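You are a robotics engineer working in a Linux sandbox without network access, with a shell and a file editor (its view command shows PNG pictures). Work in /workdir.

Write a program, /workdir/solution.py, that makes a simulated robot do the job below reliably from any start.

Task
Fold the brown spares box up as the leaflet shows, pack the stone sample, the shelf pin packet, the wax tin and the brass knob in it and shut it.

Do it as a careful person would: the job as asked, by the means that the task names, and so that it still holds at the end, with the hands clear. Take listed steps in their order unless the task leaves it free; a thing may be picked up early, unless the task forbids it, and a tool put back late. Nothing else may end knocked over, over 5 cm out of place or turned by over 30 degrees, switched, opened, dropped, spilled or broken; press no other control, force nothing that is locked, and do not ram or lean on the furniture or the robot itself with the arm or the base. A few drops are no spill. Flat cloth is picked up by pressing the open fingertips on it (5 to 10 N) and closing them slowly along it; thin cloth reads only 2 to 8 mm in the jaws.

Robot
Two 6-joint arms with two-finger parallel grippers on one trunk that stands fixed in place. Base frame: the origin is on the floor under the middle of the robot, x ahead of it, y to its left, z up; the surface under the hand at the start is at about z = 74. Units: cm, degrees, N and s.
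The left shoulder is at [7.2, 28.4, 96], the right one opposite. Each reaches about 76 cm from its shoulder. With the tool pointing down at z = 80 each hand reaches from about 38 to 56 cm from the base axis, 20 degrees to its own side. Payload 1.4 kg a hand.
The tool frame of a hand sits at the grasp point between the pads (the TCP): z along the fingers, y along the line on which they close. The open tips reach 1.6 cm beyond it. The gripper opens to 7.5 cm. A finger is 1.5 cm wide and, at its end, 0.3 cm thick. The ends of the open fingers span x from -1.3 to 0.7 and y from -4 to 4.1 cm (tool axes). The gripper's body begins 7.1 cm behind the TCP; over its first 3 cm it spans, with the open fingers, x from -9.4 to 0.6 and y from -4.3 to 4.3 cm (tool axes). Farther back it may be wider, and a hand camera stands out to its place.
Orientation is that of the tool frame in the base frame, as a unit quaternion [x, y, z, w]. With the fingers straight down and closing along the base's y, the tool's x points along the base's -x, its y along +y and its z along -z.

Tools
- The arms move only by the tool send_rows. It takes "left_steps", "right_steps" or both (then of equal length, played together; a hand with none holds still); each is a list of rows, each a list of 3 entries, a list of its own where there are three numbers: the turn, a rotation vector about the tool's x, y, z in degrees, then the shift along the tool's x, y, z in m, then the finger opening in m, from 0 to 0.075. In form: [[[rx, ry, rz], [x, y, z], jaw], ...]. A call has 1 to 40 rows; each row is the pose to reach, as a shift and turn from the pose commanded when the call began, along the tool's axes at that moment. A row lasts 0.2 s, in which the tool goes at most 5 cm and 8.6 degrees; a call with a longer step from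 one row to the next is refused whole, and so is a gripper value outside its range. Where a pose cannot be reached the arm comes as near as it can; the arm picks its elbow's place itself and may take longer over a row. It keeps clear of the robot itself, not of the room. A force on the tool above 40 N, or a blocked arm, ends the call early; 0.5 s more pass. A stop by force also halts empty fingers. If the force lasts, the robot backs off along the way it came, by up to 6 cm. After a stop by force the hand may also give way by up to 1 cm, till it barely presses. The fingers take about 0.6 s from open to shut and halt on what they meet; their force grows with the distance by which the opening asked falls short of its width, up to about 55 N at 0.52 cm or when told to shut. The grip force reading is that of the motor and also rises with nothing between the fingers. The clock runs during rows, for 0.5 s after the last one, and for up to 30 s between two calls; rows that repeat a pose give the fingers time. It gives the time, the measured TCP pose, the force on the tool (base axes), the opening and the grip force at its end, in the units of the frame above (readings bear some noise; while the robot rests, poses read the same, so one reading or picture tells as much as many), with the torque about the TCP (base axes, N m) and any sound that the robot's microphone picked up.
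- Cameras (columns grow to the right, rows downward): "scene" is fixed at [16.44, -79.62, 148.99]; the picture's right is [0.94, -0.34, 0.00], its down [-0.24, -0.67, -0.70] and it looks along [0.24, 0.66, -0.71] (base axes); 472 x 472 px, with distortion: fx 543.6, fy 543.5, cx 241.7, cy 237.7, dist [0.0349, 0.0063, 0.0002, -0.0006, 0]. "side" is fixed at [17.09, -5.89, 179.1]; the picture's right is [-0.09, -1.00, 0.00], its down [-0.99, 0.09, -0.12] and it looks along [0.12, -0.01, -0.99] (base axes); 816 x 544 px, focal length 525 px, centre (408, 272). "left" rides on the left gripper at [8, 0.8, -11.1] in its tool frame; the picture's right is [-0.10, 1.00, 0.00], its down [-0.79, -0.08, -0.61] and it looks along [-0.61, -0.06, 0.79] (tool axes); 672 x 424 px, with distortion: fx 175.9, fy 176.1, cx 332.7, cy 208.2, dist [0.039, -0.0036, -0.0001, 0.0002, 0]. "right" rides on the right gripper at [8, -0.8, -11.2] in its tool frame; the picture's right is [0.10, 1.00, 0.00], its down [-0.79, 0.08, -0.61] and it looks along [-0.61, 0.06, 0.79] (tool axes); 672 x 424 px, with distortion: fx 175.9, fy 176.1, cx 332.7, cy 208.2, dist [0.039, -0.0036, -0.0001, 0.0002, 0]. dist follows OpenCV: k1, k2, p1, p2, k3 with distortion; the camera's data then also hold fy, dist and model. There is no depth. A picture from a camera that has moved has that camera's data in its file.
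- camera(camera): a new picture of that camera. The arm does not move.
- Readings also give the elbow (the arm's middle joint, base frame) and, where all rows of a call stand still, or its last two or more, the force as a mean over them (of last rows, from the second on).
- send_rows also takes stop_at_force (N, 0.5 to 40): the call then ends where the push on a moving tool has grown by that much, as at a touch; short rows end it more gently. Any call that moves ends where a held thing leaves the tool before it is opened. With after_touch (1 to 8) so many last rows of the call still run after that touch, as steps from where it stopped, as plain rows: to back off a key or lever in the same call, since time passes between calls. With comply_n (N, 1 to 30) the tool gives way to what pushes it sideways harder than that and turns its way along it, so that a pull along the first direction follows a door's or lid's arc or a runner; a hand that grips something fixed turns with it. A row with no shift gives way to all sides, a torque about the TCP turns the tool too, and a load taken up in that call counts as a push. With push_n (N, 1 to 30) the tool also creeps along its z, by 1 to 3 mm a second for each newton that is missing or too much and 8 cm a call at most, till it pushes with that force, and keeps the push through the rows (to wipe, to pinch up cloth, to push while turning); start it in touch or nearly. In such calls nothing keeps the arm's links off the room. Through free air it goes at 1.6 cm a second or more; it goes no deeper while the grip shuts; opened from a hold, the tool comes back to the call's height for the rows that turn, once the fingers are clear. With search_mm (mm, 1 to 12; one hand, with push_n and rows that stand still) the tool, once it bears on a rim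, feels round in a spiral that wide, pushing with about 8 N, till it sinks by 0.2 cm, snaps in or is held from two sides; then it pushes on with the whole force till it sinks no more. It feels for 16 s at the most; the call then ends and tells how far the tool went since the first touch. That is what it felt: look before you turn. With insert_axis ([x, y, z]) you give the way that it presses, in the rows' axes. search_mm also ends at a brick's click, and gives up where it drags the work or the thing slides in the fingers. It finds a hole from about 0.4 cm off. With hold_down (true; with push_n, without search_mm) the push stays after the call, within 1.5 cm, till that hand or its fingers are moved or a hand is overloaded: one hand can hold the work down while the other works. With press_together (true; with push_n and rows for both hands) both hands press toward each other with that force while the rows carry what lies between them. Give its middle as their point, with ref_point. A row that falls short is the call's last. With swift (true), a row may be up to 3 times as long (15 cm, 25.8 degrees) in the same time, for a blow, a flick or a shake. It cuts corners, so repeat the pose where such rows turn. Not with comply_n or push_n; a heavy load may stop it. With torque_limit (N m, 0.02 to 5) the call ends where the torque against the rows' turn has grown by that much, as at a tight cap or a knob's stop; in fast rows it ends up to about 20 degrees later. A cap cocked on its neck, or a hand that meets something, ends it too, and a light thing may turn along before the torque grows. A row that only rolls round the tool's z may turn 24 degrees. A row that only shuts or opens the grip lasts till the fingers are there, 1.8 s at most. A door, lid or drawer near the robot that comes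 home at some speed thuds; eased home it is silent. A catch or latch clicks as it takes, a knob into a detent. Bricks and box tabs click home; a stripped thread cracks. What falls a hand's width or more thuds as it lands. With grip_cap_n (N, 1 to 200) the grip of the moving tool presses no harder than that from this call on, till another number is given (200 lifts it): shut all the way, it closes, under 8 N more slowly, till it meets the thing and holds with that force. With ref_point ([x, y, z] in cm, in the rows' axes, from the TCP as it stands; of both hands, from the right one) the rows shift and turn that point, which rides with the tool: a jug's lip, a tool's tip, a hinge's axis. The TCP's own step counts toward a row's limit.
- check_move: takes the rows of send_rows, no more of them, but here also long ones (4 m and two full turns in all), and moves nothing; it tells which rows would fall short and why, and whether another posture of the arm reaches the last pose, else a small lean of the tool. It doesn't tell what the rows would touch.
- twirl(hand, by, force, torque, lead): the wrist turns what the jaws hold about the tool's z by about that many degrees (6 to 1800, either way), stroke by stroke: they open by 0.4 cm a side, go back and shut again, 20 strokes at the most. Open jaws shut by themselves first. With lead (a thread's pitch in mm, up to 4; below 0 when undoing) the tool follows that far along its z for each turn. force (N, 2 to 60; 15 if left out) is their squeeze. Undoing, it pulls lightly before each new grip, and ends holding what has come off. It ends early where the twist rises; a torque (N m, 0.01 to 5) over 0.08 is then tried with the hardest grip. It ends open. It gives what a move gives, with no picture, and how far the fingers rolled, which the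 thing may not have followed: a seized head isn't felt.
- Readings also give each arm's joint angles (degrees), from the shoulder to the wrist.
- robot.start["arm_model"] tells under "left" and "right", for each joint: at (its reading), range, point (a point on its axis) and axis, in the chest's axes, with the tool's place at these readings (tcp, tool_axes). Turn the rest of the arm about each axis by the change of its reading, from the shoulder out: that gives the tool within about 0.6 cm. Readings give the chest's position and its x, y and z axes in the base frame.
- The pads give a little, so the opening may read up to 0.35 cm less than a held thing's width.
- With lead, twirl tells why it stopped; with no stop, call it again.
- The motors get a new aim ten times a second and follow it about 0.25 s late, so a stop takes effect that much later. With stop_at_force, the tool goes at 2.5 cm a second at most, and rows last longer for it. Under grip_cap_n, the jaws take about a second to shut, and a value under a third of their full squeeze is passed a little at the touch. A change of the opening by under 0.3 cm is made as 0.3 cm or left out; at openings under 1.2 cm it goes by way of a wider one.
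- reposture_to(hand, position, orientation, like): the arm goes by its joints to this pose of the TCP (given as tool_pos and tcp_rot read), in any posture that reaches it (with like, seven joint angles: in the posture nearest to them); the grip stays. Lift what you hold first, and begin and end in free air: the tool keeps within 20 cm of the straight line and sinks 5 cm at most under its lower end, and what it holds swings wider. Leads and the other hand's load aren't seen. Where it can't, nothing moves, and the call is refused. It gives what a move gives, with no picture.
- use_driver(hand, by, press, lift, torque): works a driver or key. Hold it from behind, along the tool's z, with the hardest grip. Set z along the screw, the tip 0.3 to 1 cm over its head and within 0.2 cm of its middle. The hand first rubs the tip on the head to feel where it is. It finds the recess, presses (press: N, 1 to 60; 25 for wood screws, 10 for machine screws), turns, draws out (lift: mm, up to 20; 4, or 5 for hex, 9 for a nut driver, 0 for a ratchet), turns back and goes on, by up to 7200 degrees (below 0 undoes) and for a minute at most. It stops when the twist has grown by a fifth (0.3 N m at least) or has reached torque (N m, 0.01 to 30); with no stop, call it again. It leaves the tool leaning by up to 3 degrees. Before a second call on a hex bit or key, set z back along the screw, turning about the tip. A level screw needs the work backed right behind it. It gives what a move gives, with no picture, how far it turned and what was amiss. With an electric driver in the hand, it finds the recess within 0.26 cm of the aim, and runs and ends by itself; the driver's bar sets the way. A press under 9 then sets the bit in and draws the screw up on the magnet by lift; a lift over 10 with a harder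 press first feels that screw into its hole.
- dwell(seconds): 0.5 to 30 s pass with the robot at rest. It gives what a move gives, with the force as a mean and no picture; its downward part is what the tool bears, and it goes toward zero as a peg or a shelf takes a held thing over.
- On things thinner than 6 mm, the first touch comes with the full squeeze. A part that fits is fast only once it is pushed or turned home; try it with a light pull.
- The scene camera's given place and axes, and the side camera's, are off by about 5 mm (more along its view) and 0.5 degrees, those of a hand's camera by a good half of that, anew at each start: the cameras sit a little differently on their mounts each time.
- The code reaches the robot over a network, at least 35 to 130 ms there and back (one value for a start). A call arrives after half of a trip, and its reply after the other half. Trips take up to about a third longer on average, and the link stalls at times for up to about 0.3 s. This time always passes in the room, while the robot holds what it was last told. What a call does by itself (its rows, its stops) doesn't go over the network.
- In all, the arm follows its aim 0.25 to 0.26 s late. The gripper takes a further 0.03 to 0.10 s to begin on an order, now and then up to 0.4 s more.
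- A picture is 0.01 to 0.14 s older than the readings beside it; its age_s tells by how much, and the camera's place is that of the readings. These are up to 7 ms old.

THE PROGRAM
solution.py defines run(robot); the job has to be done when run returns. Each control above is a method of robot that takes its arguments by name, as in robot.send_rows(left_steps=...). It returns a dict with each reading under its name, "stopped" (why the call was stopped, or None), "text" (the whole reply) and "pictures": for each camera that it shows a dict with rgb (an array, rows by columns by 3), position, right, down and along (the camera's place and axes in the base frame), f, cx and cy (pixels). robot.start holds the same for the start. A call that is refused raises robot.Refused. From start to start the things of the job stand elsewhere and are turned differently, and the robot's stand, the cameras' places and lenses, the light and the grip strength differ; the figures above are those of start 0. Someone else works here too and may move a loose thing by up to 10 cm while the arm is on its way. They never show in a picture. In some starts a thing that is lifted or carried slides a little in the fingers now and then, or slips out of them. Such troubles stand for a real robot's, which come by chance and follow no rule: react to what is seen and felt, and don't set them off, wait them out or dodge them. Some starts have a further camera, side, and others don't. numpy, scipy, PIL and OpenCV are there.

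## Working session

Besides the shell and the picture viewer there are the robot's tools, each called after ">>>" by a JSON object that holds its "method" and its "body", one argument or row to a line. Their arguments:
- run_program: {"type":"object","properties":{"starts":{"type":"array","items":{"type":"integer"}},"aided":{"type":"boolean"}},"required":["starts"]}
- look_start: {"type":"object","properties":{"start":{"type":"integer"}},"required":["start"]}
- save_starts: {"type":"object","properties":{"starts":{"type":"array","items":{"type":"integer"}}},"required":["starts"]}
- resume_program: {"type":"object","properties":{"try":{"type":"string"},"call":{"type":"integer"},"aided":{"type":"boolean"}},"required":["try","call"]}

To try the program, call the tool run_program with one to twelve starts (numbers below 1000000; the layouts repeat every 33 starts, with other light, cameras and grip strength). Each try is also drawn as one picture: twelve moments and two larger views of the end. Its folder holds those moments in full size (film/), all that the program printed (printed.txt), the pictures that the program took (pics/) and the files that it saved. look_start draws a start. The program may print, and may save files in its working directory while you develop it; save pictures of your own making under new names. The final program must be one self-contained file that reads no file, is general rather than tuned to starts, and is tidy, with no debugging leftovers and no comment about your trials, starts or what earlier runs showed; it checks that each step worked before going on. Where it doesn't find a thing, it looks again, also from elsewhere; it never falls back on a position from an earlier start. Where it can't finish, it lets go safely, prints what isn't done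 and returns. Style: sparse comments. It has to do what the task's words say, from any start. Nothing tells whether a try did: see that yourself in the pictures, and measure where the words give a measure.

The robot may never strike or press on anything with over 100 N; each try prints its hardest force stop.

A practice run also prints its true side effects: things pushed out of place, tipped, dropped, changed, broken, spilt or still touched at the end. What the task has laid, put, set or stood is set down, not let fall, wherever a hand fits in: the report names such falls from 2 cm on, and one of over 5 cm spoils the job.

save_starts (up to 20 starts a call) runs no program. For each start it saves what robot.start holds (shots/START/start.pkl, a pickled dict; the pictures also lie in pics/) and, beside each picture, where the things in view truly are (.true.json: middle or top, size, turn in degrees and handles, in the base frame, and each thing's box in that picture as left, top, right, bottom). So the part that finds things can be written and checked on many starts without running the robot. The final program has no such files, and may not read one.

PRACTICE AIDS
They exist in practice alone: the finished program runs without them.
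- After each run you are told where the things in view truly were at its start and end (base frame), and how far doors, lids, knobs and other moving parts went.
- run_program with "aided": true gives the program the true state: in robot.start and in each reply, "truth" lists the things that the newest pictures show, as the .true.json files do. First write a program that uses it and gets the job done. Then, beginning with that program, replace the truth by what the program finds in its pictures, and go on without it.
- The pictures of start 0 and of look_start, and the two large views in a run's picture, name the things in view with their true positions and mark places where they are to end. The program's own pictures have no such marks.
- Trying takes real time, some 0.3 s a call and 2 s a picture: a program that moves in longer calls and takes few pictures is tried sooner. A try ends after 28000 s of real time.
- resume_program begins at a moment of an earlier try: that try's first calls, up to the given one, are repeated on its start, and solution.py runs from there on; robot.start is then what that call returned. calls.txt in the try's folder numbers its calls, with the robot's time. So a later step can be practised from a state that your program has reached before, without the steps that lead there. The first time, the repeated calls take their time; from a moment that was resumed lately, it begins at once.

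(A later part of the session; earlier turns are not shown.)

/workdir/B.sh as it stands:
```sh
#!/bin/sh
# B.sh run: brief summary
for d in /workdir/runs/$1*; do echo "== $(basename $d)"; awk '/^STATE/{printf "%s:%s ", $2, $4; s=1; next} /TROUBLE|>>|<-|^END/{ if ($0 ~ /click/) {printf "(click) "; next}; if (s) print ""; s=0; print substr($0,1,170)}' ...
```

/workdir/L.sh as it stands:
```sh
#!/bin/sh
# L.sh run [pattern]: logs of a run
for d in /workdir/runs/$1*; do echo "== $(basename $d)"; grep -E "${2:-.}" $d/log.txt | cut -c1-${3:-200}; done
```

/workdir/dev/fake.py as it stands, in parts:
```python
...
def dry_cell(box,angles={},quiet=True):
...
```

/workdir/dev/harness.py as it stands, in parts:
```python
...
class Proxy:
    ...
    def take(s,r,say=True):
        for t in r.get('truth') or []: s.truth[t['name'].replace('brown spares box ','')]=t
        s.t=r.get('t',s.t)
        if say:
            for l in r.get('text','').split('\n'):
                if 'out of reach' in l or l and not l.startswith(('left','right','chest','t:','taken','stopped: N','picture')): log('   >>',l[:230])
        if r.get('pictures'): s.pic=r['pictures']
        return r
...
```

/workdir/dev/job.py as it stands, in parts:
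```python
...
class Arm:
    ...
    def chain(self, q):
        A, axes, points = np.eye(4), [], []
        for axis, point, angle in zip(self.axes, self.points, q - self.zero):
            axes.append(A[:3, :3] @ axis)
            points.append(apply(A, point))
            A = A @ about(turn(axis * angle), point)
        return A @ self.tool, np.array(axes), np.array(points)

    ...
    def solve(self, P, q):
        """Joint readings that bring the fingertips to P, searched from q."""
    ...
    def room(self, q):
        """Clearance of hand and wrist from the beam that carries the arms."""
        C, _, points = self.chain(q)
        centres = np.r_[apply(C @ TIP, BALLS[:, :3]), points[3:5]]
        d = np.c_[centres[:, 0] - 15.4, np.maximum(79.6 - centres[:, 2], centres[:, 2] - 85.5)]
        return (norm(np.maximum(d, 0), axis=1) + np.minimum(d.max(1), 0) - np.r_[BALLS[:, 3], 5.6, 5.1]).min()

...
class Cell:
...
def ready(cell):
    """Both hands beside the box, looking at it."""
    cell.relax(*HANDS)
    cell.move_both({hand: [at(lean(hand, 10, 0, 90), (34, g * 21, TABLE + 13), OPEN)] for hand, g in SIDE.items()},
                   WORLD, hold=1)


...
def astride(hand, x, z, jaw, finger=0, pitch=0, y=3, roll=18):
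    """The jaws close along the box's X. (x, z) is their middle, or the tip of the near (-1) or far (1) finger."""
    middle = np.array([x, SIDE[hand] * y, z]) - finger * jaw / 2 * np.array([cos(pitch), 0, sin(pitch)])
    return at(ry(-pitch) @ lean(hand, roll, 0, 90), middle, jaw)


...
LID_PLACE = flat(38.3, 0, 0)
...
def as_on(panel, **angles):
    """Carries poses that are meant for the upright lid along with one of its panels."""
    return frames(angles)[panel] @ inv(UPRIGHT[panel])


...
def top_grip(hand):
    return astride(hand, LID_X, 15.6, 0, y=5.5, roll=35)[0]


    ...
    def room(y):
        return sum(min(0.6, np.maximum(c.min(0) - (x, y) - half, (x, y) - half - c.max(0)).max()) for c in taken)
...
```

```bash
cd /workdir
./B.sh 059
```

```text
== 059_start0
survey:16 clear:51 
TROUBLE lay it out: the left hand would meet the robot at [26.2 18.3 74.1]
TROUBLE lay it out: the left hand would meet the robot at [26.2 18.3 74. ]
solve:318 <- plan:770 <- plan:43 <- move_both:777 <- move_both:52 <- drag:1248 <- lay_out:1259 <- carry_out:1976 Unreachable('the left hand would meet the robot at [26.2 
fail:90 
END t 142 real 228 calls 93
== 059_start13
survey:16 clear:43 lay:95 close:115 sideR:132 sideL:149 room:149 earsL:176 earsR:203 tip:217 crease:239 (click) roll:269 back:286 up:296 wingL:311 wingR:326 
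   >> the right forearm leant on something, up to 34 N
   >> hardest press of base, trunk or arm so far: 33 N
   >> hardest press of base, trunk or arm so far: 33 N
   >> the right forearm leant on something, up to 20 N
   >> hardest press of base, trunk or arm so far: 33 N
   >> hardest press of base, trunk or arm so far: 33 N
   >> hardest press of base, trunk or arm so far: 33 N
   >> hardest press of base, trunk or arm so far: 33 N
   >> hardest press of base, trunk or arm so far: 33 N
   >> hardest press of base, trunk or arm so far: 33 N
   >> hardest press of base, trunk or arm so far: 33 N
   >> hardest press of base, trunk or arm so far: 33 N
   >> hardest press of base, trunk or arm so far: 33 N
   >> hardest press of base, trunk or arm so far: 33 N
   >> hardest press of base, trunk or arm so far: 33 N
flap:348 
   >> hardest press of base, trunk or arm so far: 33 N
   >> hardest press of base, trunk or arm so far: 33 N
   >> hardest press of base, trunk or arm so far: 33 N
   >> hardest press of base, trunk or arm so far: 33 N
   >> hardest press of base, trunk or arm so far: 33 N
   >> hardest press of base, trunk or arm so far: 33 N
   >> hardest press of base, trunk or arm so far: 33 N
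   >> hardest press of base, trunk or arm so far: 33 N
   >> hardest press of base, trunk or arm so far: 33 N
   >> hardest press of base, trunk or arm so far: 33 N
   >> hardest press of base, trunk or arm so far: 33 N
   >> hardest press of base, trunk or arm so far: 33 N
stone:363 
   >> hardest press of base, trunk or arm so far: 33 N
   >> hardest press of base, trunk or arm so far: 33 N
   >> hardest press of base, trunk or arm so far: 33 N
   >> hardest press of base, trunk or arm so far: 33 N
   >> hardest press of base, trunk or arm so far: 33 N
   >> hardest press of base, trunk or arm so far: 33 N
   >> left hand out of reach, approached as far as the arm can: row 14 (row 14: the arm would meet the other arm; short by 2.5 cm and 1.0 degrees)
   >> hardest press of base, trunk or arm so far: 33 N
TROUBLE pack the shelf pin packet: a move was stopped: out of reach
   >> hardest press of base, trunk or arm so far: 33 N
   >> left hand out of reach, approached as far as the arm can: row 1 (row 1: the arm would meet the other arm; short by 0.5 cm and 0.0 degrees)
   >> hardest press of base, trunk or arm so far: 33 N
   >> hardest press of base, trunk or arm so far: 33 N
   >> hardest press of base, trunk or arm so far: 33 N
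   >> hardest press of base, trunk or arm so far: 33 N
   >> hardest press of base, trunk or arm so far: 33 N
   >> hardest press of base, trunk or arm so far: 33 N
   >> hardest press of base, trunk or arm so far: 33 N
   >> hardest press of base, trunk or arm so far: 33 N
   >> hardest press of base, trunk or arm so far: 33 N
   >> right hand out of reach, approached as far as the arm can: row 16 (row 16: the arm would meet the other arm; short by 0.7 cm and 1.0 degrees)
   >> hardest press of base, trunk or arm so far: 33 N
TROUBLE pack the shelf pin packet: a move was stopped: out of reach
   >> hardest press of base, trunk or arm so far: 33 N
   >> hardest press of base, trunk or arm so far: 33 N
   >> hardest press of base, trunk or arm so far: 33 N
   >> hardest press of base, trunk or arm so far: 33 N
   >> hardest press of base, trunk or arm so far: 33 N
   >> hardest press of base, trunk or arm so far: 33 N
   >> hardest press of base, trunk or arm so far: 33 N
   >> hardest press of base, trunk or arm so far: 33 N
   >> hardest press of base, trunk or arm so far: 33 N
   >> hardest press of base, trunk or arm so far: 33 N
   >> hardest press of base, trunk or arm so far: 33 N
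   >> hardest press of base, trunk or arm so far: 33 N
   >> hardest press of base, trunk or arm so far: 33 N
   >> hardest press of base, trunk or arm so far: 33 N
   >> hardest press of base, trunk or arm so far: 33 N
   >> hardest press of base, trunk or arm so far: 33 N
   >> hardest press of base, trunk or arm so far: 33 N
   >> hardest press of base, trunk or arm so far: 33 N
   >> hardest press of base, trunk or arm so far: 33 N
   >> hardest press of base, trunk or arm so far: 33 N
   >> hardest press of base, trunk or arm so far: 33 N
   >> hardest press of base, trunk or arm so far: 33 N
   >> hardest press of base, trunk or arm so far: 33 N
   >> hardest press of base, trunk or arm so far: 33 N
   >> hardest press of base, trunk or arm so far: 33 N
   >> hardest press of base, trunk or arm so far: 33 N
   >> hardest press of base, trunk or arm so far: 33 N
   >> hardest press of base, trunk or arm so far: 33 N
   >> hardest press of base, trunk or arm so far: 33 N
   >> hardest press of base, trunk or arm so far: 33 N
   >> hardest press of base, trunk or arm so far: 33 N
   >> hardest press of base, trunk or arm so far: 33 N
   >> hardest press of base, trunk or arm so far: 33 N
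   >> hardest press of base, trunk or arm so far: 33 N
   >> hardest press of base, trunk or arm so far: 33 N
   >> hardest press of base, trunk or arm so far: 33 N
pin:446 
   >> hardest press of base, trunk or arm so far: 33 N
   >> hardest press of base, trunk or arm so far: 33 N
   >> hardest press of base, trunk or arm so far: 33 N
   >> hardest press of base, trunk or arm so far: 33 N
   >> hardest press of base, trunk or arm so far: 33 N
   >> hardest press of base, trunk or arm so far: 33 N
   >> hardest press of base, trunk or arm so far: 33 N
   >> hardest press of base, trunk or arm so far: 33 N
   >> hardest press of base, trunk or arm so far: 33 N
   >> hardest press of base, trunk or arm so far: 33 N
   >> hardest press of base, trunk or arm so far: 33 N
   >> hardest press of base, trunk or arm so far: 33 N
wax:461 
   >> hardest press of base, trunk or arm so far: 33 N
   >> hardest press of base, trunk or arm so far: 33 N
   >> hardest press of base, trunk or arm so far: 33 N
   >> hardest press of base, trunk or arm so far: 33 N
   >> hardest press of base, trunk or arm so far: 33 N
   >> hardest press of base, trunk or arm so far: 33 N
   >> hardest press of base, trunk or arm so far: 33 N
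   >> hardest press of base, trunk or arm so far: 33 N
   >> hardest press of base, trunk or arm so far: 33 N
   >> hardest press of base, trunk or arm so far: 33 N
   >> hardest press of base, trunk or arm so far: 33 N
   >> hardest press of base, trunk or arm so far: 33 N
brass:476 
   >> hardest press of base, trunk or arm so far: 33 N
   >> hardest press of base, trunk or arm so far: 33 N
   >> hardest press of base, trunk or arm so far: 33 N
   >> hardest press of base, trunk or arm so far: 33 N
   >> hardest press of base, trunk or arm so far: 33 N
   >> hardest press of base, trunk or arm so far: 33 N
   >> hardest press of base, trunk or arm so far: 33 N
   >> hardest press of base, trunk or arm so far: 33 N
   >> hardest press of base, trunk or arm so far: 33 N
   >> hardest press of base, trunk or arm so far: 33 N
   >> hardest press of base, trunk or arm so far: 33 N
   >> hardest press of base, trunk or arm so far: 33 N
   >> hardest press of base, trunk or arm so far: 33 N
   >> hardest press of base, trunk or arm so far: 33 N
   >> hardest press of base, trunk or arm so far: 33 N
   >> hardest press of base, trunk or arm so far: 33 N
   >> hardest press of base, trunk or arm so far: 33 N
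   >> hardest press of base, trunk or arm so far: 33 N
   >> hardest press of base, trunk or arm so far: 33 N
   >> hardest press of base, trunk or arm so far: 33 N
   >> hardest press of base, trunk or arm so far: 33 N
   >> hardest press of base, trunk or arm so far: 33 N
   >> hardest press of base, trunk or arm so far: 33 N
   >> hardest press of base, trunk or arm so far: 33 N
   >> hardest press of base, trunk or arm so far: 33 N
   >> hardest press of base, trunk or arm so far: 33 N
   >> hardest press of base, trunk or arm so far: 33 N
   >> hardest press of base, trunk or arm so far: 33 N
   >> hardest press of base, trunk or arm so far: 33 N
   >> hardest press of base, trunk or arm so far: 33 N
   >> hardest press of base, trunk or arm so far: 33 N
   >> hardest press of base, trunk or arm so far: 33 N
   >> hardest press of base, trunk or arm so far: 33 N
   >> hardest press of base, trunk or arm so far: 33 N
   >> hardest press of base, trunk or arm so far: 33 N
   >> hardest press of base, trunk or arm so far: 33 N
   >> hardest press of base, trunk or arm so far: 33 N
   >> hardest press of base, trunk or arm so far: 33 N
   >> hardest press of base, trunk or arm so far: 33 N
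   >> hardest press of base, trunk or arm so far: 33 N
   >> hardest press of base, trunk or arm so far: 33 N
   >> hardest press of base, trunk or arm so far: 33 N
   >> hardest press of base, trunk or arm so far: 33 N
   >> hardest press of base, trunk or arm so far: 33 N
   >> hardest press of base, trunk or arm so far: 33 N
   >> hardest press of base, trunk or arm so far: 33 N
   >> hardest press of base, trunk or arm so far: 33 N
   >> hardest press of base, trunk or arm so far: 33 N
   >> hardest press of base, trunk or arm so far: 33 N
   >> hardest press of base, trunk or arm so far: 33 N
   >> hardest press of base, trunk or arm so far: 33 N
   >> hardest press of base, trunk or arm so far: 33 N
TROUBLE the right hand cannot reach [ 34.6 -21.3  84.9]
   >> hardest press of base, trunk or arm so far: 33 N
   >> hardest press of base, trunk or arm so far: 33 N
   >> hardest press of base, trunk or arm so far: 33 N
   >> hardest press of base, trunk or arm so far: 33 N
TROUBLE the right hand cannot reach [ 34.6 -21.8  84.9]
   >> hardest press of base, trunk or arm so far: 33 N
   >> hardest press of base, trunk or arm so far: 33 N
   >> hardest press of base, trunk or arm so far: 33 N
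   >> hardest press of base, trunk or arm so far: 33 N
TROUBLE the right hand cannot reach [ 34.6 -21.8  84.9]
   >> hardest press of base, trunk or arm so far: 33 N
   >> hardest press of base, trunk or arm so far: 33 N
TROUBLE the flap does not go in
   >> hardest press of base, trunk or arm so far: 33 N
   >> hardest press of base, trunk or arm so far: 33 N
   >> hardest press of base, trunk or arm so far: 33 N
   >> hardest press of base, trunk or arm so far: 33 N
   >> hardest press of base, trunk or arm so far: 33 N
   >> hardest press of base, trunk or arm so far: 33 N
   >> hardest press of base, trunk or arm so far: 33 N
   >> hardest press of base, trunk or arm so far: 33 N
   >> hardest press of base, trunk or arm so far: 33 N
TROUBLE the right hand cannot reach [ 36.9 -25.7  86.4]
   >> hardest press of base, trunk or arm so far: 33 N
   >> hardest press of base, trunk or arm so far: 33 N
   >> hardest press of base, trunk or arm so far: 33 N
   >> hardest press of base, trunk or arm so far: 33 N
   >> hardest press of base, trunk or arm so far: 33 N
   >> hardest press of base, trunk or arm so far: 33 N
   >> hardest press of base, trunk or arm so far: 33 N
   >> hardest press of base, trunk or arm so far: 33 N
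   >> hardest press of base, trunk or arm so far: 33 N
TROUBLE the right hand cannot reach [ 36.9 -25.7  86.4]
   >> hardest press of base, trunk or arm so far: 33 N
   >> hardest press of base, trunk or arm so far: 33 N
   >> hardest press of base, trunk or arm so far: 33 N
   >> hardest press of base, trunk or arm so far: 33 N
   >> hardest press of base, trunk or arm so far: 33 N
   >> hardest press of base, trunk or arm so far: 33 N
   >> hardest press of base, trunk or arm so far: 33 N
   >> hardest press of base, trunk or arm so far: 33 N
   >> hardest press of base, trunk or arm so far: 33 N
TROUBLE shut the lid: the lid does not stay folded
   >> hardest press of base, trunk or arm so far: 33 N
   >> hardest press of base, trunk or arm so far: 33 N
   >> hardest press of base, trunk or arm so far: 33 N
   >> hardest press of base, trunk or arm so far: 33 N
   >> hardest press of base, trunk or arm so far: 33 N
   >> hardest press of base, trunk or arm so far: 33 N
fold_till:1563 <- shut:1915 <- carry_out:1976 Trouble('the lid does not stay folded')
fail:630 
END t 1146 real 2051 calls 633
== 059_start19
survey:16 clear:43 lay:68 close:88 sideR:105 sideL:135 room:135 earsL:162 earsR:189 tip:203 crease:225 (click) 
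   >> stopped in row 3 (left hand): the held thing left the tool; the commanded pose is now the measured one
   >> stopped in row 1 (left hand): the held thing left the tool; the commanded pose is now the measured one
roll:252 back:269 up:279 wingL:294 wingR:309 
   >> the right forearm leant on something, up to 21 N
   >> stops so far: 1
   >> stopped in row 9 (left hand): the arm was blocked; the commanded pose is now the measured one
TROUBLE fold the flap: a move was stopped: stopped in row 9 (left hand): the arm was blocked; the commanded pose is now the measured one
   >> stops so far: 1
   >> stops so far: 1
   >> stops so far: 1
   >> stops so far: 1
   >> stops so far: 1
   >> stops so far: 1
move_both:791 <- move_both:52 <- move:803 <- crease_hinge:1732 <- put_flap_in:1776 <- carry_out:1976 Trouble('a move was stopped: stopped in row 9 (left hand): the arm wa
fail:320 
END t 640 real 1223 calls 323
== 059_start2
survey:16 clear:56 
   >> stops so far: 1, the hardest at 42 N
   >> stopped in row 2 (right hand): the force on the tool passed its limit at 42 N (the readings are from after the stop); the commanded pose is now the measured one
TROUBLE lay it out: a move was stopped: stopped in row 2 (right hand): the force on the tool passed its limit at 42 N (the readings are from after the stop); the commande
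   >> stops so far: 1, the hardest at 42 N
   >> stops so far: 1, the hardest at 42 N
   >> stops so far: 1, the hardest at 42 N
   >> stops so far: 1, the hardest at 42 N
   >> stops so far: 1, the hardest at 42 N
   >> stops so far: 1, the hardest at 42 N
   >> stops so far: 1, the hardest at 42 N
   >> stops so far: 1, the hardest at 42 N
   >> stops so far: 1, the hardest at 42 N
   >> stops so far: 1, the hardest at 42 N
   >> stops so far: 1, the hardest at 42 N
   >> stops so far: 1, the hardest at 42 N
   >> stops so far: 1, the hardest at 42 N
   >> stops so far: 1, the hardest at 42 N
   >> stops so far: 1, the hardest at 42 N
lay:80 
   >> stops so far: 1, the hardest at 42 N
   >> stops so far: 1, the hardest at 42 N
   >> stops so far: 1, the hardest at 42 N
   >> stops so far: 1, the hardest at 42 N
   >> stops so far: 1, the hardest at 42 N
< truncated lines 275-722 >
...> stops so far: 1, the hardest at 44 N
   >> stops so far: 1, the hardest at 44 N
   >> stops so far: 1, the hardest at 44 N
   >> stops so far: 1, the hardest at 44 N
   >> stops so far: 1, the hardest at 44 N
(click)    >> stops so far: 1, the hardest at 44 N
   >> stops so far: 1, the hardest at 44 N
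   >> stops so far: 1, the hardest at 44 N
   >> stops so far: 1, the hardest at 44 N
   >> stops so far: 1, the hardest at 44 N
   >> stops so far: 1, the hardest at 44 N
   >> stops so far: 1, the hardest at 44 N
   >> stops so far: 1, the hardest at 44 N
   >> stops so far: 1, the hardest at 44 N
   >> stops so far: 1, the hardest at 44 N
   >> stops so far: 1, the hardest at 44 N
   >> stops so far: 1, the hardest at 44 N
   >> stops so far: 1, the hardest at 44 N
roll:327 
   >> stops so far: 1, the hardest at 44 N
   >> stops so far: 1, the hardest at 44 N
   >> stops so far: 1, the hardest at 44 N
   >> stops so far: 1, the hardest at 44 N
   >> stops so far: 1, the hardest at 44 N
   >> stops so far: 1, the hardest at 44 N
   >> stops so far: 1, the hardest at 44 N
   >> stops so far: 1, the hardest at 44 N
   >> stops so far: 1, the hardest at 44 N
   >> stops so far: 1, the hardest at 44 N
   >> stops so far: 1, the hardest at 44 N
   >> stops so far: 1, the hardest at 44 N
   >> stops so far: 1, the hardest at 44 N
   >> stops so far: 1, the hardest at 44 N
   >> stops so far: 1, the hardest at 44 N
   >> stops so far: 1, the hardest at 44 N
   >> stops so far: 1, the hardest at 44 N
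   >> stops so far: 1, the hardest at 44 N
   >> stops so far: 1, the hardest at 44 N
back:351 
   >> stops so far: 1, the hardest at 44 N
   >> stops so far: 1, the hardest at 44 N
   >> stops so far: 1, the hardest at 44 N
   >> stops so far: 1, the hardest at 44 N
   >> stops so far: 1, the hardest at 44 N
   >> stops so far: 1, the hardest at 44 N
   >> stops so far: 1, the hardest at 44 N
up:361 
   >> stops so far: 1, the hardest at 44 N
   >> stops so far: 1, the hardest at 44 N
   >> stops so far: 1, the hardest at 44 N
   >> stops so far: 1, the hardest at 44 N
   >> stops so far: 1, the hardest at 44 N
   >> stops so far: 1, the hardest at 44 N
   >> stops so far: 1, the hardest at 44 N
   >> stops so far: 1, the hardest at 44 N
   >> stops so far: 1, the hardest at 44 N
   >> stops so far: 1, the hardest at 44 N
   >> stops so far: 1, the hardest at 44 N
   >> stops so far: 1, the hardest at 44 N
wingL:376 
   >> stops so far: 1, the hardest at 44 N
   >> stops so far: 1, the hardest at 44 N
   >> stops so far: 1, the hardest at 44 N
   >> stops so far: 1, the hardest at 44 N
   >> stops so far: 1, the hardest at 44 N
   >> stops so far: 1, the hardest at 44 N
   >> stops so far: 1, the hardest at 44 N
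   >> stops so far: 1, the hardest at 44 N
   >> stops so far: 1, the hardest at 44 N
   >> stops so far: 1, the hardest at 44 N
   >> stops so far: 1, the hardest at 44 N
   >> stops so far: 1, the hardest at 44 N
wingR:391 
   >> stops so far: 1, the hardest at 44 N
   >> stops so far: 1, the hardest at 44 N
   >> stops so far: 1, the hardest at 44 N
   >> stops so far: 1, the hardest at 44 N
   >> the right forearm leant on something, up to 29 N
   >> stops so far: 2, the hardest at 44 N
   >> stopped in row 9 (left hand): the arm was blocked; the commanded pose is now the measured one
TROUBLE fold the flap: a move was stopped: stopped in row 9 (left hand): the arm was blocked; the commanded pose is now the measured one
   >> stops so far: 2, the hardest at 44 N
   >> stops so far: 2, the hardest at 44 N
   >> stops so far: 2, the hardest at 44 N
   >> stops so far: 2, the hardest at 44 N
   >> stops so far: 2, the hardest at 44 N
   >> stops so far: 2, the hardest at 44 N
move_both:791 <- move_both:52 <- move:803 <- crease_hinge:1732 <- put_flap_in:1776 <- carry_out:1976 Trouble('a move was stopped: stopped in row 9 (left hand): the arm wa
fail:402 
END t 786 real 1580 calls 405
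== 059_start4
survey:16 clear:57 lay:71 close:91 sideR:108 
TROUBLE the right hand cannot reach [41.9 -8.  84.4]
TROUBLE the right hand cannot reach [41.8 -8.1 84.4]
TROUBLE the right hand cannot reach [41.8 -8.1 84.4]
TROUBLE the right hand cannot reach [41.8 -8.1 84.4]
TROUBLE the right hand cannot reach [41.8 -8.1 84.4]
TROUBLE fold the left side up: the left side does not stay folded
fold_till:1563 <- put_side_up:1569 <- carry_out:1976 Trouble('the left side does not stay folded')
fail:194 
END t 274 real 356 calls 197
== 059_start5
survey:16 clear:65 lay:77 close:97 sideR:131 sideL:148 room:148 
TROUBLE the left hand cannot reach [31.6 15.2 82.9]
earsL:206 earsR:233 tip:247 crease:269 
   >> stopped in row 3 (left hand): the held thing left the tool; the commanded pose is now the measured one
(click) roll:305 back:322 up:332 wingL:347 wingR:362 
   >> the right forearm leant on something, up to 19 N
   >> stops so far: 1
   >> stopped in row 9 (left hand): the arm was blocked; the commanded pose is now the measured one
TROUBLE fold the flap: a move was stopped: stopped in row 9 (left hand): the arm was blocked; the commanded pose is now the measured one
   >> stops so far: 1
   >> stops so far: 1
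   >> stops so far: 1
   >> stops so far: 1
   >> stops so far: 1
   >> stops so far: 1
move_both:791 <- move_both:52 <- move:803 <- crease_hinge:1732 <- put_flap_in:1776 <- carry_out:1976 Trouble('a move was stopped: stopped in row 9 (left hand): the arm wa
fail:373 
END t 744 real 1393 calls 376
== 059_start8
survey:16 
TROUBLE clear the table round it: the shelf pin packet could not be taken
clear:88 lay:128 close:148 
   >> stops so far: 1, the hardest at 40 N
   >> stopped in row 5 (right hand): the force on the tool passed its limit at 40 N (the readings are from after the stop); the commanded pose is now the measured one
TROUBLE a move was stopped: stopped in row 5 (right hand): the force on the tool passed its limit at 40 N (the readings are from after the stop); the commanded pose is no
   >> stops so far: 1, the hardest at 40 N
   >> stops so far: 1, the hardest at 40 N
   >> stops so far: 1, the hardest at 40 N
   >> stops so far: 1, the hardest at 40 N
   >> stops so far: 1, the hardest at 40 N
   >> stops so far: 1, the hardest at 40 N
   >> stops so far: 1, the hardest at 40 N
   >> stops so far: 1, the hardest at 40 N
   >> stops so far: 1, the hardest at 40 N
   >> stops so far: 1, the hardest at 40 N
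   >> stops so far: 1, the hardest at 40 N
   >> stops so far: 1, the hardest at 40 N
   >> stops so far: 1, the hardest at 40 N
   >> stops so far: 1, the hardest at 40 N
   >> stops so far: 1, the hardest at 40 N
   >> stops so far: 1, the hardest at 40 N
   >> stops so far: 1, the hardest at 40 N
   >> stops so far: 1, the hardest at 40 N
   >> stops so far: 1, the hardest at 40 N
   >> stops so far: 1, the hardest at 40 N
sideR:186 
   >> stops so far: 1, the hardest at 40 N
   >> stops so far: 1, the hardest at 40 N
   >> stops so far: 1, the hardest at 40 N
   >> stops so far: 1, the hardest at 40 N
   >> stops so far: 1, the hardest at 40 N
   >> stops so far: 1, the hardest at 40 N
   >> stops so far: 1, the hardest at 40 N
   >> stops so far: 1, the hardest at 40 N
   >> stops so far: 1, the hardest at 40 N
   >> stops so far: 1, the hardest at 40 N
   >> stops so far: 1, the hardest at 40 N
   >> stops so far: 1, the hardest at 40 N
   >> stops so far: 1, the hardest at 40 N
   >> stops so far: 1, the hardest at 40 N
   >> stops so far: 1, the hardest at 40 N
   >> stops so far: 1, the hardest at 40 N
   >> stops so far: 1, the hardest at 40 N
   >> stops so far: 1, the hardest at 40 N
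   >> stops so far: 1, the hardest at 40 N
   >> stops so far: 1, the hardest at 40 N
sideL:216 room:216 
   >> stops so far: 1, the hardest at 40 N
   >> stops so far: 1, the hardest at 40 N
   >> stops so far: 1, the hardest at 40 N
   >> stops so far: 1, the hardest at 40 N
   >> stops so far: 1, the hardest at 40 N
   >> stops so far: 1, the hardest at 40 N
   >> stops so far: 1, the hardest at 40 N
   >> stops so far: 1, the hardest at 40 N
   >> stops so far: 1, the hardest at 40 N
   >> stops so far: 1, the hardest at 40 N
   >> stops so far: 1, the hardest at 40 N
   >> stops so far: 1, the hardest at 40 N
   >> stops so far: 1, the hardest at 40 N
   >> stops so far: 1, the hardest at 40 N
   >> stops so far: 1, the hardest at 40 N
   >> stops so far: 1, the hardest at 40 N
   >> stops so far: 1, the hardest at 40 N
   >> stops so far: 1, the hardest at 40 N
   >> stops so far: 1, the hardest at 40 N
   >> stops so far: 1, the hardest at 40 N
   >> stops so far: 1, the hardest at 40 N
   >> stops so far: 1, the hardest at 40 N
earsL:243 
   >> stops so far: 1, the hardest at 40 N
   >> stops so far: 1, the hardest at 40 N
   >> stops so far: 1, the hardest at 40 N
   >> stops so far: 1, the hardest at 40 N
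   >> stops so far: 1, the hardest at 40 N
   >> stops so far: 1, the hardest at 40 N
   >> stops so far: 1, the hardest at 40 N
   >> stops so far: 1, the hardest at 40 N
   >> stops so far: 1, the hardest at 40 N
   >> stops so far: 1, the hardest at 40 N
   >> stops so far: 1, the hardest at 40 N
   >> stops so far: 1, the hardest at 40 N
   >> stops so far: 1, the hardest at 40 N
   >> stops so far: 1, the hardest at 40 N
   >> stops so far: 1, the hardest at 40 N
   >> stops so far: 1, the hardest at 40 N
   >> stops so far: 1, the hardest at 40 N
   >> stops so far: 1, the hardest at 40 N
   >> stops so far: 1, the hardest at 40 N
   >> stops so far: 1, the hardest at 40 N
   >> stops so far: 1, the hardest at 40 N
   >> stops so far: 1, the hardest at 40 N
earsR:270 
   >> stops so far: 1, the hardest at 40 N
   >> stops so far: 1, the hardest at 40 N
   >> stops so far: 1, the hardest at 40 N
   >> stops so far: 1, the hardest at 40 N
   >> stops so far: 1, the hardest at 40 N
   >> stops so far: 1, the hardest at 40 N
   >> stops so far: 1, the hardest at 40 N
   >> stops so far: 1, the hardest at 40 N
   >> stops so far: 1, the hardest at 40 N
tip:284 
   >> stops so far: 1, the hardest at 40 N
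   >> stops so far: 1, the hardest at 40 N
   >> stops so far: 1, the hardest at 40 N
   >> stops so far: 1, the hardest at 40 N
   >> stops so far: 1, the hardest at 40 N
   >> stops so far: 1, the hardest at 40 N
   >> stops so far: 1, the hardest at 40 N
   >> stops so far: 1, the hardest at 40 N
   >> stops so far: 1, the hardest at 40 N
   >> stops so far: 1, the hardest at 40 N
   >> stops so far: 1, the hardest at 40 N
   >> stops so far: 1, the hardest at 40 N
   >> stops so far: 1, the hardest at 40 N
   >> stops so far: 1, the hardest at 40 N
   >> stops so far: 1, the hardest at 40 N
   >> stops so far: 1, the hardest at 40 N
   >> stops so far: 1, the hardest at 40 N
crease:306 
   >> stops so far: 1, the hardest at 40 N
   >> stops so far: 1, the hardest at 40 N
   >> stops so far: 1, the hardest at 40 N
   >> stops so far: 1, the hardest at 40 N
   >> stops so far: 1, the hardest at 40 N
   >> stops so far: 1, the hardest at 40 N
   >> stops so far: 1, the hardest at 40 N
   >> stops so far: 1, the hardest at 40 N
   >> stops so far: 1, the hardest at 40 N
   >> stops so far: 1, the hardest at 40 N
   >> stops so far: 1, the hardest at 40 N
   >> stops so far: 1, the hardest at 40 N
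   >> stops so far: 1, the hardest at 40 N
   >> stops so far: 1, the hardest at 40 N
   >> stops so far: 1, the hardest at 40 N
   >> stops so far: 1, the hardest at 40 N
   >> stops so far: 1, the hardest at 40 N
   >> stops so far: 1, the hardest at 40 N
   >> stops so far: 1, the hardest at 40 N
   >> stops so far: 1, the hardest at 40 N
   >> stops so far: 1, the hardest at 40 N
   >> stops so far: 1, the hardest at 40 N
(click)    >> stops so far: 1, the hardest at 40 N
   >> stops so far: 1, the hardest at 40 N
   >> stops so far: 1, the hardest at 40 N
   >> stops so far: 1, the hardest at 40 N
   >> stops so far: 1, the hardest at 40 N
   >> stops so far: 1, the hardest at 40 N
   >> stops so far: 1, the hardest at 40 N
   >> stops so far: 1, the hardest at 40 N
roll:341 
   >> stops so far: 1, the hardest at 40 N
   >> stops so far: 1, the hardest at 40 N
   >> stops so far: 1, the hardest at 40 N
   >> stops so far: 1, the hardest at 40 N
   >> stops so far: 1, the hardest at 40 N
   >> stops so far: 1, the hardest at 40 N
   >> stops so far: 1, the hardest at 40 N
   >> stops so far: 1, the hardest at 40 N
   >> stops so far: 1, the hardest at 40 N
   >> stops so far: 1, the hardest at 40 N
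   >> stops so far: 1, the hardest at 40 N
   >> stops so far: 1, the hardest at 40 N
back:358 
   >> stops so far: 1, the hardest at 40 N
   >> stops so far: 1, the hardest at 40 N
   >> stops so far: 1, the hardest at 40 N
   >> stops so far: 1, the hardest at 40 N
   >> stops so far: 1, the hardest at 40 N
   >> stops so far: 1, the hardest at 40 N
   >> stops so far: 1, the hardest at 40 N
up:368 
   >> stops so far: 1, the hardest at 40 N
   >> stops so far: 1, the hardest at 40 N
   >> stops so far: 1, the hardest at 40 N
   >> stops so far: 1, the hardest at 40 N
   >> stops so far: 1, the hardest at 40 N
   >> stops so far: 1, the hardest at 40 N
   >> stops so far: 1, the hardest at 40 N
   >> stops so far: 1, the hardest at 40 N
   >> stops so far: 1, the hardest at 40 N
   >> stops so far: 1, the hardest at 40 N
   >> stops so far: 1, the hardest at 40 N
   >> stops so far: 1, the hardest at 40 N
wingL:383 
   >> stops so far: 1, the hardest at 40 N
   >> stops so far: 1, the hardest at 40 N
   >> stops so far: 1, the hardest at 40 N
   >> stops so far: 1, the hardest at 40 N
   >> stops so far: 1, the hardest at 40 N
   >> stops so far: 1, the hardest at 40 N
   >> stops so far: 1, the hardest at 40 N
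   >> stops so far: 1, the hardest at 40 N
   >> stops so far: 1, the hardest at 40 N
   >> stops so far: 1, the hardest at 40 N
   >> stops so far: 1, the hardest at 40 N
   >> stops so far: 1, the hardest at 40 N
wingR:398 
   >> stops so far: 1, the hardest at 40 N
   >> stops so far: 1, the hardest at 40 N
   >> stops so far: 1, the hardest at 40 N
   >> stops so far: 1, the hardest at 40 N
   >> the right forearm leant on something, up to 27 N
   >> stops so far: 2, the hardest at 40 N
   >> stopped in row 9 (left hand): the arm was blocked; the commanded pose is now the measured one
TROUBLE fold the flap: a move was stopped: stopped in row 9 (left hand): the arm was blocked; the commanded pose is now the measured one
   >> stops so far: 2, the hardest at 40 N
   >> stops so far: 2, the hardest at 40 N
   >> stops so far: 2, the hardest at 40 N
   >> stops so far: 2, the hardest at 40 N
   >> stops so far: 2, the hardest at 40 N
   >> stops so far: 2, the hardest at 40 N
move_both:791 <- move_both:52 <- move:803 <- crease_hinge:1732 <- put_flap_in:1776 <- carry_out:1976 Trouble('a move was stopped: stopped in row 9 (left hand): the arm wa
fail:409 
END t 768 real 1436 calls 412
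```

```bash
cd /workdir; for k in 24 19 8 5 2 13; do echo == $k; sed -n '/STATE wingR/,/fold_flap\|TROUBLE/p' runs/059_start$k/log.txt | grep -v "stops so far" | cut -c1-170; done
```

```text
== 24
STATE wingR call 391 t 757 | 35.8,-0.1,0 RFE:90 RS:89 front:90 LBE:89 top:90 inner:89 LS:89 LW:94 RBE:89 back:80 LFE:90 lid:9 RW:96
392 crease_hinge:1728 L 7.8,5.5,15.5 e-0.2,-0.0,-0.0 w0.10 F[ 1 -1  0] | 38.5,0.0,0 t1 
393 crease_hinge:1729 L 7.8,5.5,15.5 e-0.2,0.0,-0.0 w0.10 F[-6  1 -1] | 38.5,0.1,0 t1 
394 take_front:1717 R -6.9,-11.0,9.3 e-0.2,-0.4,-0.0 w5.00 F[0 0 1] | 38.5,0.1,0 t1 
395 take_front:1717 R -6.7,-6.0,2.6 e-0.0,-0.0,-0.2 w0.60 F[-1 -1  1] | 39.2,0.0,0 t1 lid:3
   >> the right forearm leant on something, up to 29 N
   >> stopped in row 9 (left hand): the arm was blocked; the commanded pose is now the measured one
396 crease_hinge:1732 L 1.6,6.1,16.0 e0.0,0.0,0.0 w1.25 F[-1  4  8] | 38.8,0.8,5 t12 LBE:99 top:96 inner:85 lid:60 flap:19
TROUBLE fold the flap: a move was stopped: stopped in row 9 (left hand): the arm was blocked; the commanded pose is now the measured one
== 19
STATE wingR call 309 t 613 | 35.6,0.4,0 t1 RS:89 RBE:89 RFE:90 LFE:90 LS:89 RW:95 back:80 top:89 front:90 inner:90 LBE:89 lid:9 LW:96
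310 crease_hinge:1728 L 8.0,5.7,15.5 e0.0,0.2,-0.0 w0.12 F[1 0 2] | 38.6,0.1,0 t1 
311 crease_hinge:1729 L 7.8,5.4,15.5 e-0.2,-0.1,-0.0 w0.12 F[-4  2  0] | 38.5,-0.1,0 t1 
312 take_front:1717 R -6.6,-10.6,9.6 e0.1,0.0,0.3 w5.02 F[0 0 2] | 38.5,-0.1,0 t1 
313 take_front:1717 R -6.1,-5.7,3.3 e0.5,0.3,0.5 w0.60 F[-2 -2  0] | 39.2,-0.1,0 t1 lid:3
   >> the right forearm leant on something, up to 21 N
   >> stopped in row 9 (left hand): the arm was blocked; the commanded pose is now the measured one
314 crease_hinge:1732 L -0.1,6.2,13.0 e0.0,0.0,0.0 w0.31 F[-4  2 11] | 38.9,0.8,4 t4 RW:99 top:97 inner:83 lid:53 flap:3
TROUBLE fold the flap: a move was stopped: stopped in row 9 (left hand): the arm was blocked; the commanded pose is now the measured one
== 8
STATE wingR call 398 t 740 | 35.3,0.3,0 RS:89 RBE:89 RFE:90 RW:96 back:80 LFE:90 LS:90 front:90 top:88 lid:9 inner:91 LBE:89 LW:96
399 crease_hinge:1728 L 8.0,5.7,15.6 e0.0,0.2,0.0 w0.11 F[-3  0  0] | 38.7,0.2,0 t2 
400 crease_hinge:1729 L 8.0,5.6,15.6 e-0.0,0.1,0.0 w0.11 F[-4  2  0] | 38.7,0.2,0 t2 
401 take_front:1717 R -6.9,-10.9,9.2 e-0.3,-0.3,-0.1 w5.02 F[0 0 1] | 38.7,0.2,0 t2 
402 take_front:1717 R -6.5,-5.9,2.7 e0.1,0.1,-0.1 w0.61 F[-2 -1  0] | 39.0,0.2,0 t1 lid:7
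   >> the right forearm leant on something, up to 27 N
   >> stopped in row 9 (left hand): the arm was blocked; the commanded pose is now the measured one
403 crease_hinge:1732 L 1.7,6.4,15.9 e0.0,0.0,0.0 w1.25 F[-2  2  8] | 38.7,1.1,6 t12 RBE:102 top:95 lid:60 inner:86 LBE:102 flap:20
TROUBLE fold the flap: a move was stopped: stopped in row 9 (left hand): the arm was blocked; the commanded pose is now the measured one
== 5
STATE wingR call 362 t 717 | 35.1,0.2,-1 LFE:90 LS:89 RFE:90 RS:89 LBE:89 RBE:89 front:90 top:84 inner:95 back:80 LW:94 lid:9 RW:96
363 crease_hinge:1728 L 7.8,5.7,15.4 e-0.1,0.2,-0.1 w0.10 F[-5  2  0] | 38.1,0.1,0 t1 
364 crease_hinge:1729 L 7.9,5.6,15.5 e-0.0,0.1,-0.0 w0.10 F[-1 -1  0] | 38.2,0.1,0 t1 
365 take_front:1717 R -6.8,-10.7,9.8 e-0.2,-0.1,0.5 w4.99 F[0 0 1] | 38.1,0.1,0 t1 
366 take_front:1717 R -6.3,-5.8,3.4 e0.3,0.2,0.6 w0.60 F[-1  0  0] | 38.9,0.0,0 lid:4
   >> the right forearm leant on something, up to 19 N
   >> stopped in row 9 (left hand): the arm was blocked; the commanded pose is now the measured one
367 crease_hinge:1732 L -0.3,5.9,13.2 e0.0,0.0,0.0 w0.40 F[-4  1 12] | 38.3,0.6,2 t5 top:93 inner:88 lid:52 flap:4
TROUBLE fold the flap: a move was stopped: stopped in row 9 (left hand): the arm was blocked; the commanded pose is now the measured one
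== 2
STATE wingR call 311 t 616 | 35.6,0.4,0 RFE:90 RS:89 front:90 LS:89 top:88 LFE:90 inner:91 LBE:89 RBE:89 back:81 LW:96 lid:9 RW:94
312 crease_hinge:1728 L 7.9,5.6,15.5 e-0.0,0.1,0.0 w0.11 F[-4  1  0] | 38.8,0.1,0 t1 back:79
313 crease_hinge:1729 L 7.9,5.6,15.6 e-0.1,0.1,0.1 w0.11 F[ 0 -2  1] | 38.7,0.1,0 t1 
314 take_front:1717 R -6.8,-11.0,9.3 e-0.2,-0.4,-0.1 w5.02 F[0 0 2] | 38.7,0.1,0 t1 
315 take_front:1717 R -6.2,-5.8,2.8 e0.5,0.2,0.0 w0.61 F[-1 -1  1] | 39.4,0.2,0 t1 lid:2
   >> the right forearm leant on something, up to 27 N
316 crease_hinge:1732 L 1.5,6.3,15.9 e2.9,0.8,4.1 w1.22 F[ 6  6 21] | 39.1,1.3,7 t15 top:97 inner:84 LBE:96 RBE:96 lid:61 flap:19
317 wait 3 | 38.9,0.9,6 t12 LBE:129 RBE:131 RW:97 flap:14
   >> the right forearm leant on something, up to 13 N
318 crease_hinge:1734 L 9.9,5.4,15.3 e0.6,-0.1,0.4 w0.11 F[-4  1  0] | 39.6,0.3,0 t1 LBE:88 RBE:88 lid:31 flap:3
319 fold_flap:1745 L 9.3,3.2,18.9 e0.1,-0.3,0.0 w0.11 F[ 4 -2  1] | 39.4,0.2,0 t1 lid:38 RW:94 flap:-3
== 13
STATE wingR call 326 t 643 | 35.1,-0.2,0 t1 RBE:89 lid:9 RS:89 LW:96 RW:96 back:78 RFE:90 LBE:89 front:90 top:88 inner:91 LS:89 LFE:90
327 crease_hinge:1728 L 7.8,5.8,15.6 e-0.2,0.3,0.1 w0.11 F[-3  2  0] | 38.5,-0.4,-1 t3 
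328 crease_hinge:1729 L 7.9,5.3,15.6 e-0.1,-0.2,0.1 w0.11 F[-6  3 -2] | 38.7,-0.6,-1 t3 
329 take_front:1717 R -6.6,-10.8,9.2 e0.1,-0.3,-0.1 w5.00 F[0 0 2] | 38.7,-0.6,-1 t3 
330 take_front:1717 R -6.4,-5.8,2.7 e0.3,0.2,-0.1 w0.61 F[ 1 -1  3] | 39.4,-0.5,0 t2 lid:4
   >> the right forearm leant on something, up to 34 N
   >> hardest press of base, trunk or arm so far: 33 N
331 crease_hinge:1732 L -0.6,6.1,12.4 e0.8,0.6,0.7 w0.11 F[ 6 -2  5] | 39.0,0.4,4 t5 flap:-2 lid:60 LW:101 RW:100 top:96 inner:85
   >> hardest press of base, trunk or arm so far: 33 N
332 wait 3 | 39.0,0.4,4 t5 
   >> the right forearm leant on something, up to 20 N
   >> hardest press of base, trunk or arm so far: 33 N
333 crease_hinge:1734 L 9.6,5.5,15.1 e0.3,-0.0,0.3 w0.11 F[-5  0 -2] | 39.6,-0.4,-1 t1 flap:1 RBE:98 lid:30 LW:96 LBE:97
   >> hardest press of base, trunk or arm so far: 33 N
334 fold_flap:1745 L 9.2,3.4,19.0 e-0.0,-0.1,0.1 w0.11 F[-4  3 -1] | 39.5,-0.5,-1 t1 flap:-3 lid:35
```

```bash
cd /workdir/dev; sed -i "s/'stopped: N','picture'))/'stopped: N','picture','stops so far','hardest press'))/" harness.py; sed -i 's|^for d in /workdir/runs/$1\*; do echo "== $(basename $d)"; awk|for d in /workdir/runs/$1*; do echo "== $(basename $d)"; grep -v "stops so far\\\|hardest press" $d/log.txt \| awk|; s|print substr($0,1,170)}. $d/log.txt; done|print substr($0,1,150)}'"'"'; done|' ../B.sh; sed -i 's/grep -E "${2:-.}" $d\/log.txt/grep -v "stops so far\\|hardest press" $d\/log.txt | grep -E "${2:-.}"/' ../L.sh; cat ../B.sh ../L.sh
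cat > t20.py <<'E'
from fake import *
np.set_printoptions(suppress=True,linewidth=200)
c=dry_cell(job.LID_PLACE); job.ready(c)
L,R=c.arms['left'],c.arms['right']
print(L.limits.T)
P=job.LID_PLACE@job.astride('right',-6.65,2.8,0,y=6,roll=35)[0]; q=R.solve(P,R.q); print('R',q.round(),R.chain(q)[2].round(1).tolist())
q=L.q
for a in (0,10,20,30,40,48,55,61):
    P=job.LID_PLACE@job.as_on('lid',back=90,lid=a)@job.top_grip('left')
    try: q=L.solve(P,q)
    except Exception as e: print(e); continue
    print(a,q.round(),L.chain(q)[2][2:].round(1).tolist(),round(L.room(q),1))
E
python3 t20.py
```

```text
#!/bin/sh
# B.sh run: brief summary
for d in /workdir/runs/$1*; do echo "== $(basename $d)"; grep -v "stops so far\|hardest press" $d/log.txt | awk '/^STATE/{printf "%s:%s ", $2, $4; s=1; next} /TROUBLE|>>|<-|^END/{ if ($0 ~ /click/) {printf "(click) "; next}; if (s) print ""; s=0; print substr($0,1,150)}'; done
#!/bin/sh
# L.sh run [pattern]: logs of a run
for d in /workdir/runs/$1*; do echo "== $(basename $d)"; grep -v "stops so far\|hardest press" $d/log.txt | grep -E "${2:-.}" | cut -c1-${3:-200}; done
[[-148.  -88.    2.  -88.    2. -118.]
 [ 173.  118.  175.   88.  178.  118.]]
R [ 34.  22. 132.   5.  62. -51.] [[6.0, -30.0, 91.9], [7.7, -28.9, 96.0], [15.9, -23.4, 120.4], [29.4, -14.4, 101.1], [34.7, -10.8, 95.7], [31.6, -10.8, 91.4]]
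0 [ 24.  32.  81.  51.  58. -61.] [[20.6, 23.4, 118.4], [43.3, 13.2, 114.2], [48.6, 10.8, 108.1], [45.2, 10.3, 104.2]] 24.0
10 [ 27.  21. 100.  33.  64. -60.] [[16.0, 24.8, 120.7], [37.5, 13.8, 113.3], [43.5, 10.7, 108.3], [40.8, 10.3, 103.8]] 21.1
20 [ 31.  12. 116.  17.  70. -59.] [[12.3, 26.2, 121.8], [32.1, 14.5, 111.4], [38.5, 10.7, 107.6], [36.7, 10.3, 102.6]] 18.1
30 [ 35.   6. 131.   1.  76. -59.] [[9.7, 27.4, 122.3], [27.2, 15.2, 108.7], [33.7, 10.7, 106.0], [32.8, 10.3, 100.8]] 14.9
40 [ 40.   3. 143. -18.  84. -61.] [[8.7, 27.8, 122.3], [22.9, 16.0, 105.2], [29.3, 10.8, 103.6], [29.2, 10.3, 98.3]] 11.4
48 [ 43.   6. 152. -34.  90. -63.] [[9.3, 26.8, 122.3], [20.1, 16.6, 101.9], [26.2, 10.9, 101.1], [26.7, 10.3, 95.9]] 8.9
55 [ 47.  12. 158. -52.  96. -65.] [[11.2, 24.4, 121.8], [18.0, 17.1, 98.7], [23.8, 11.0, 98.6], [24.9, 10.3, 93.5]] 7.0
61 [ 50.  22. 162. -70. 100. -68.] [[13.7, 21.0, 120.5], [16.6, 17.5, 95.7], [22.0, 11.1, 96.3], [23.5, 10.3, 91.3]] 4.6
```

View /workdir/runs/059_start19/film.png

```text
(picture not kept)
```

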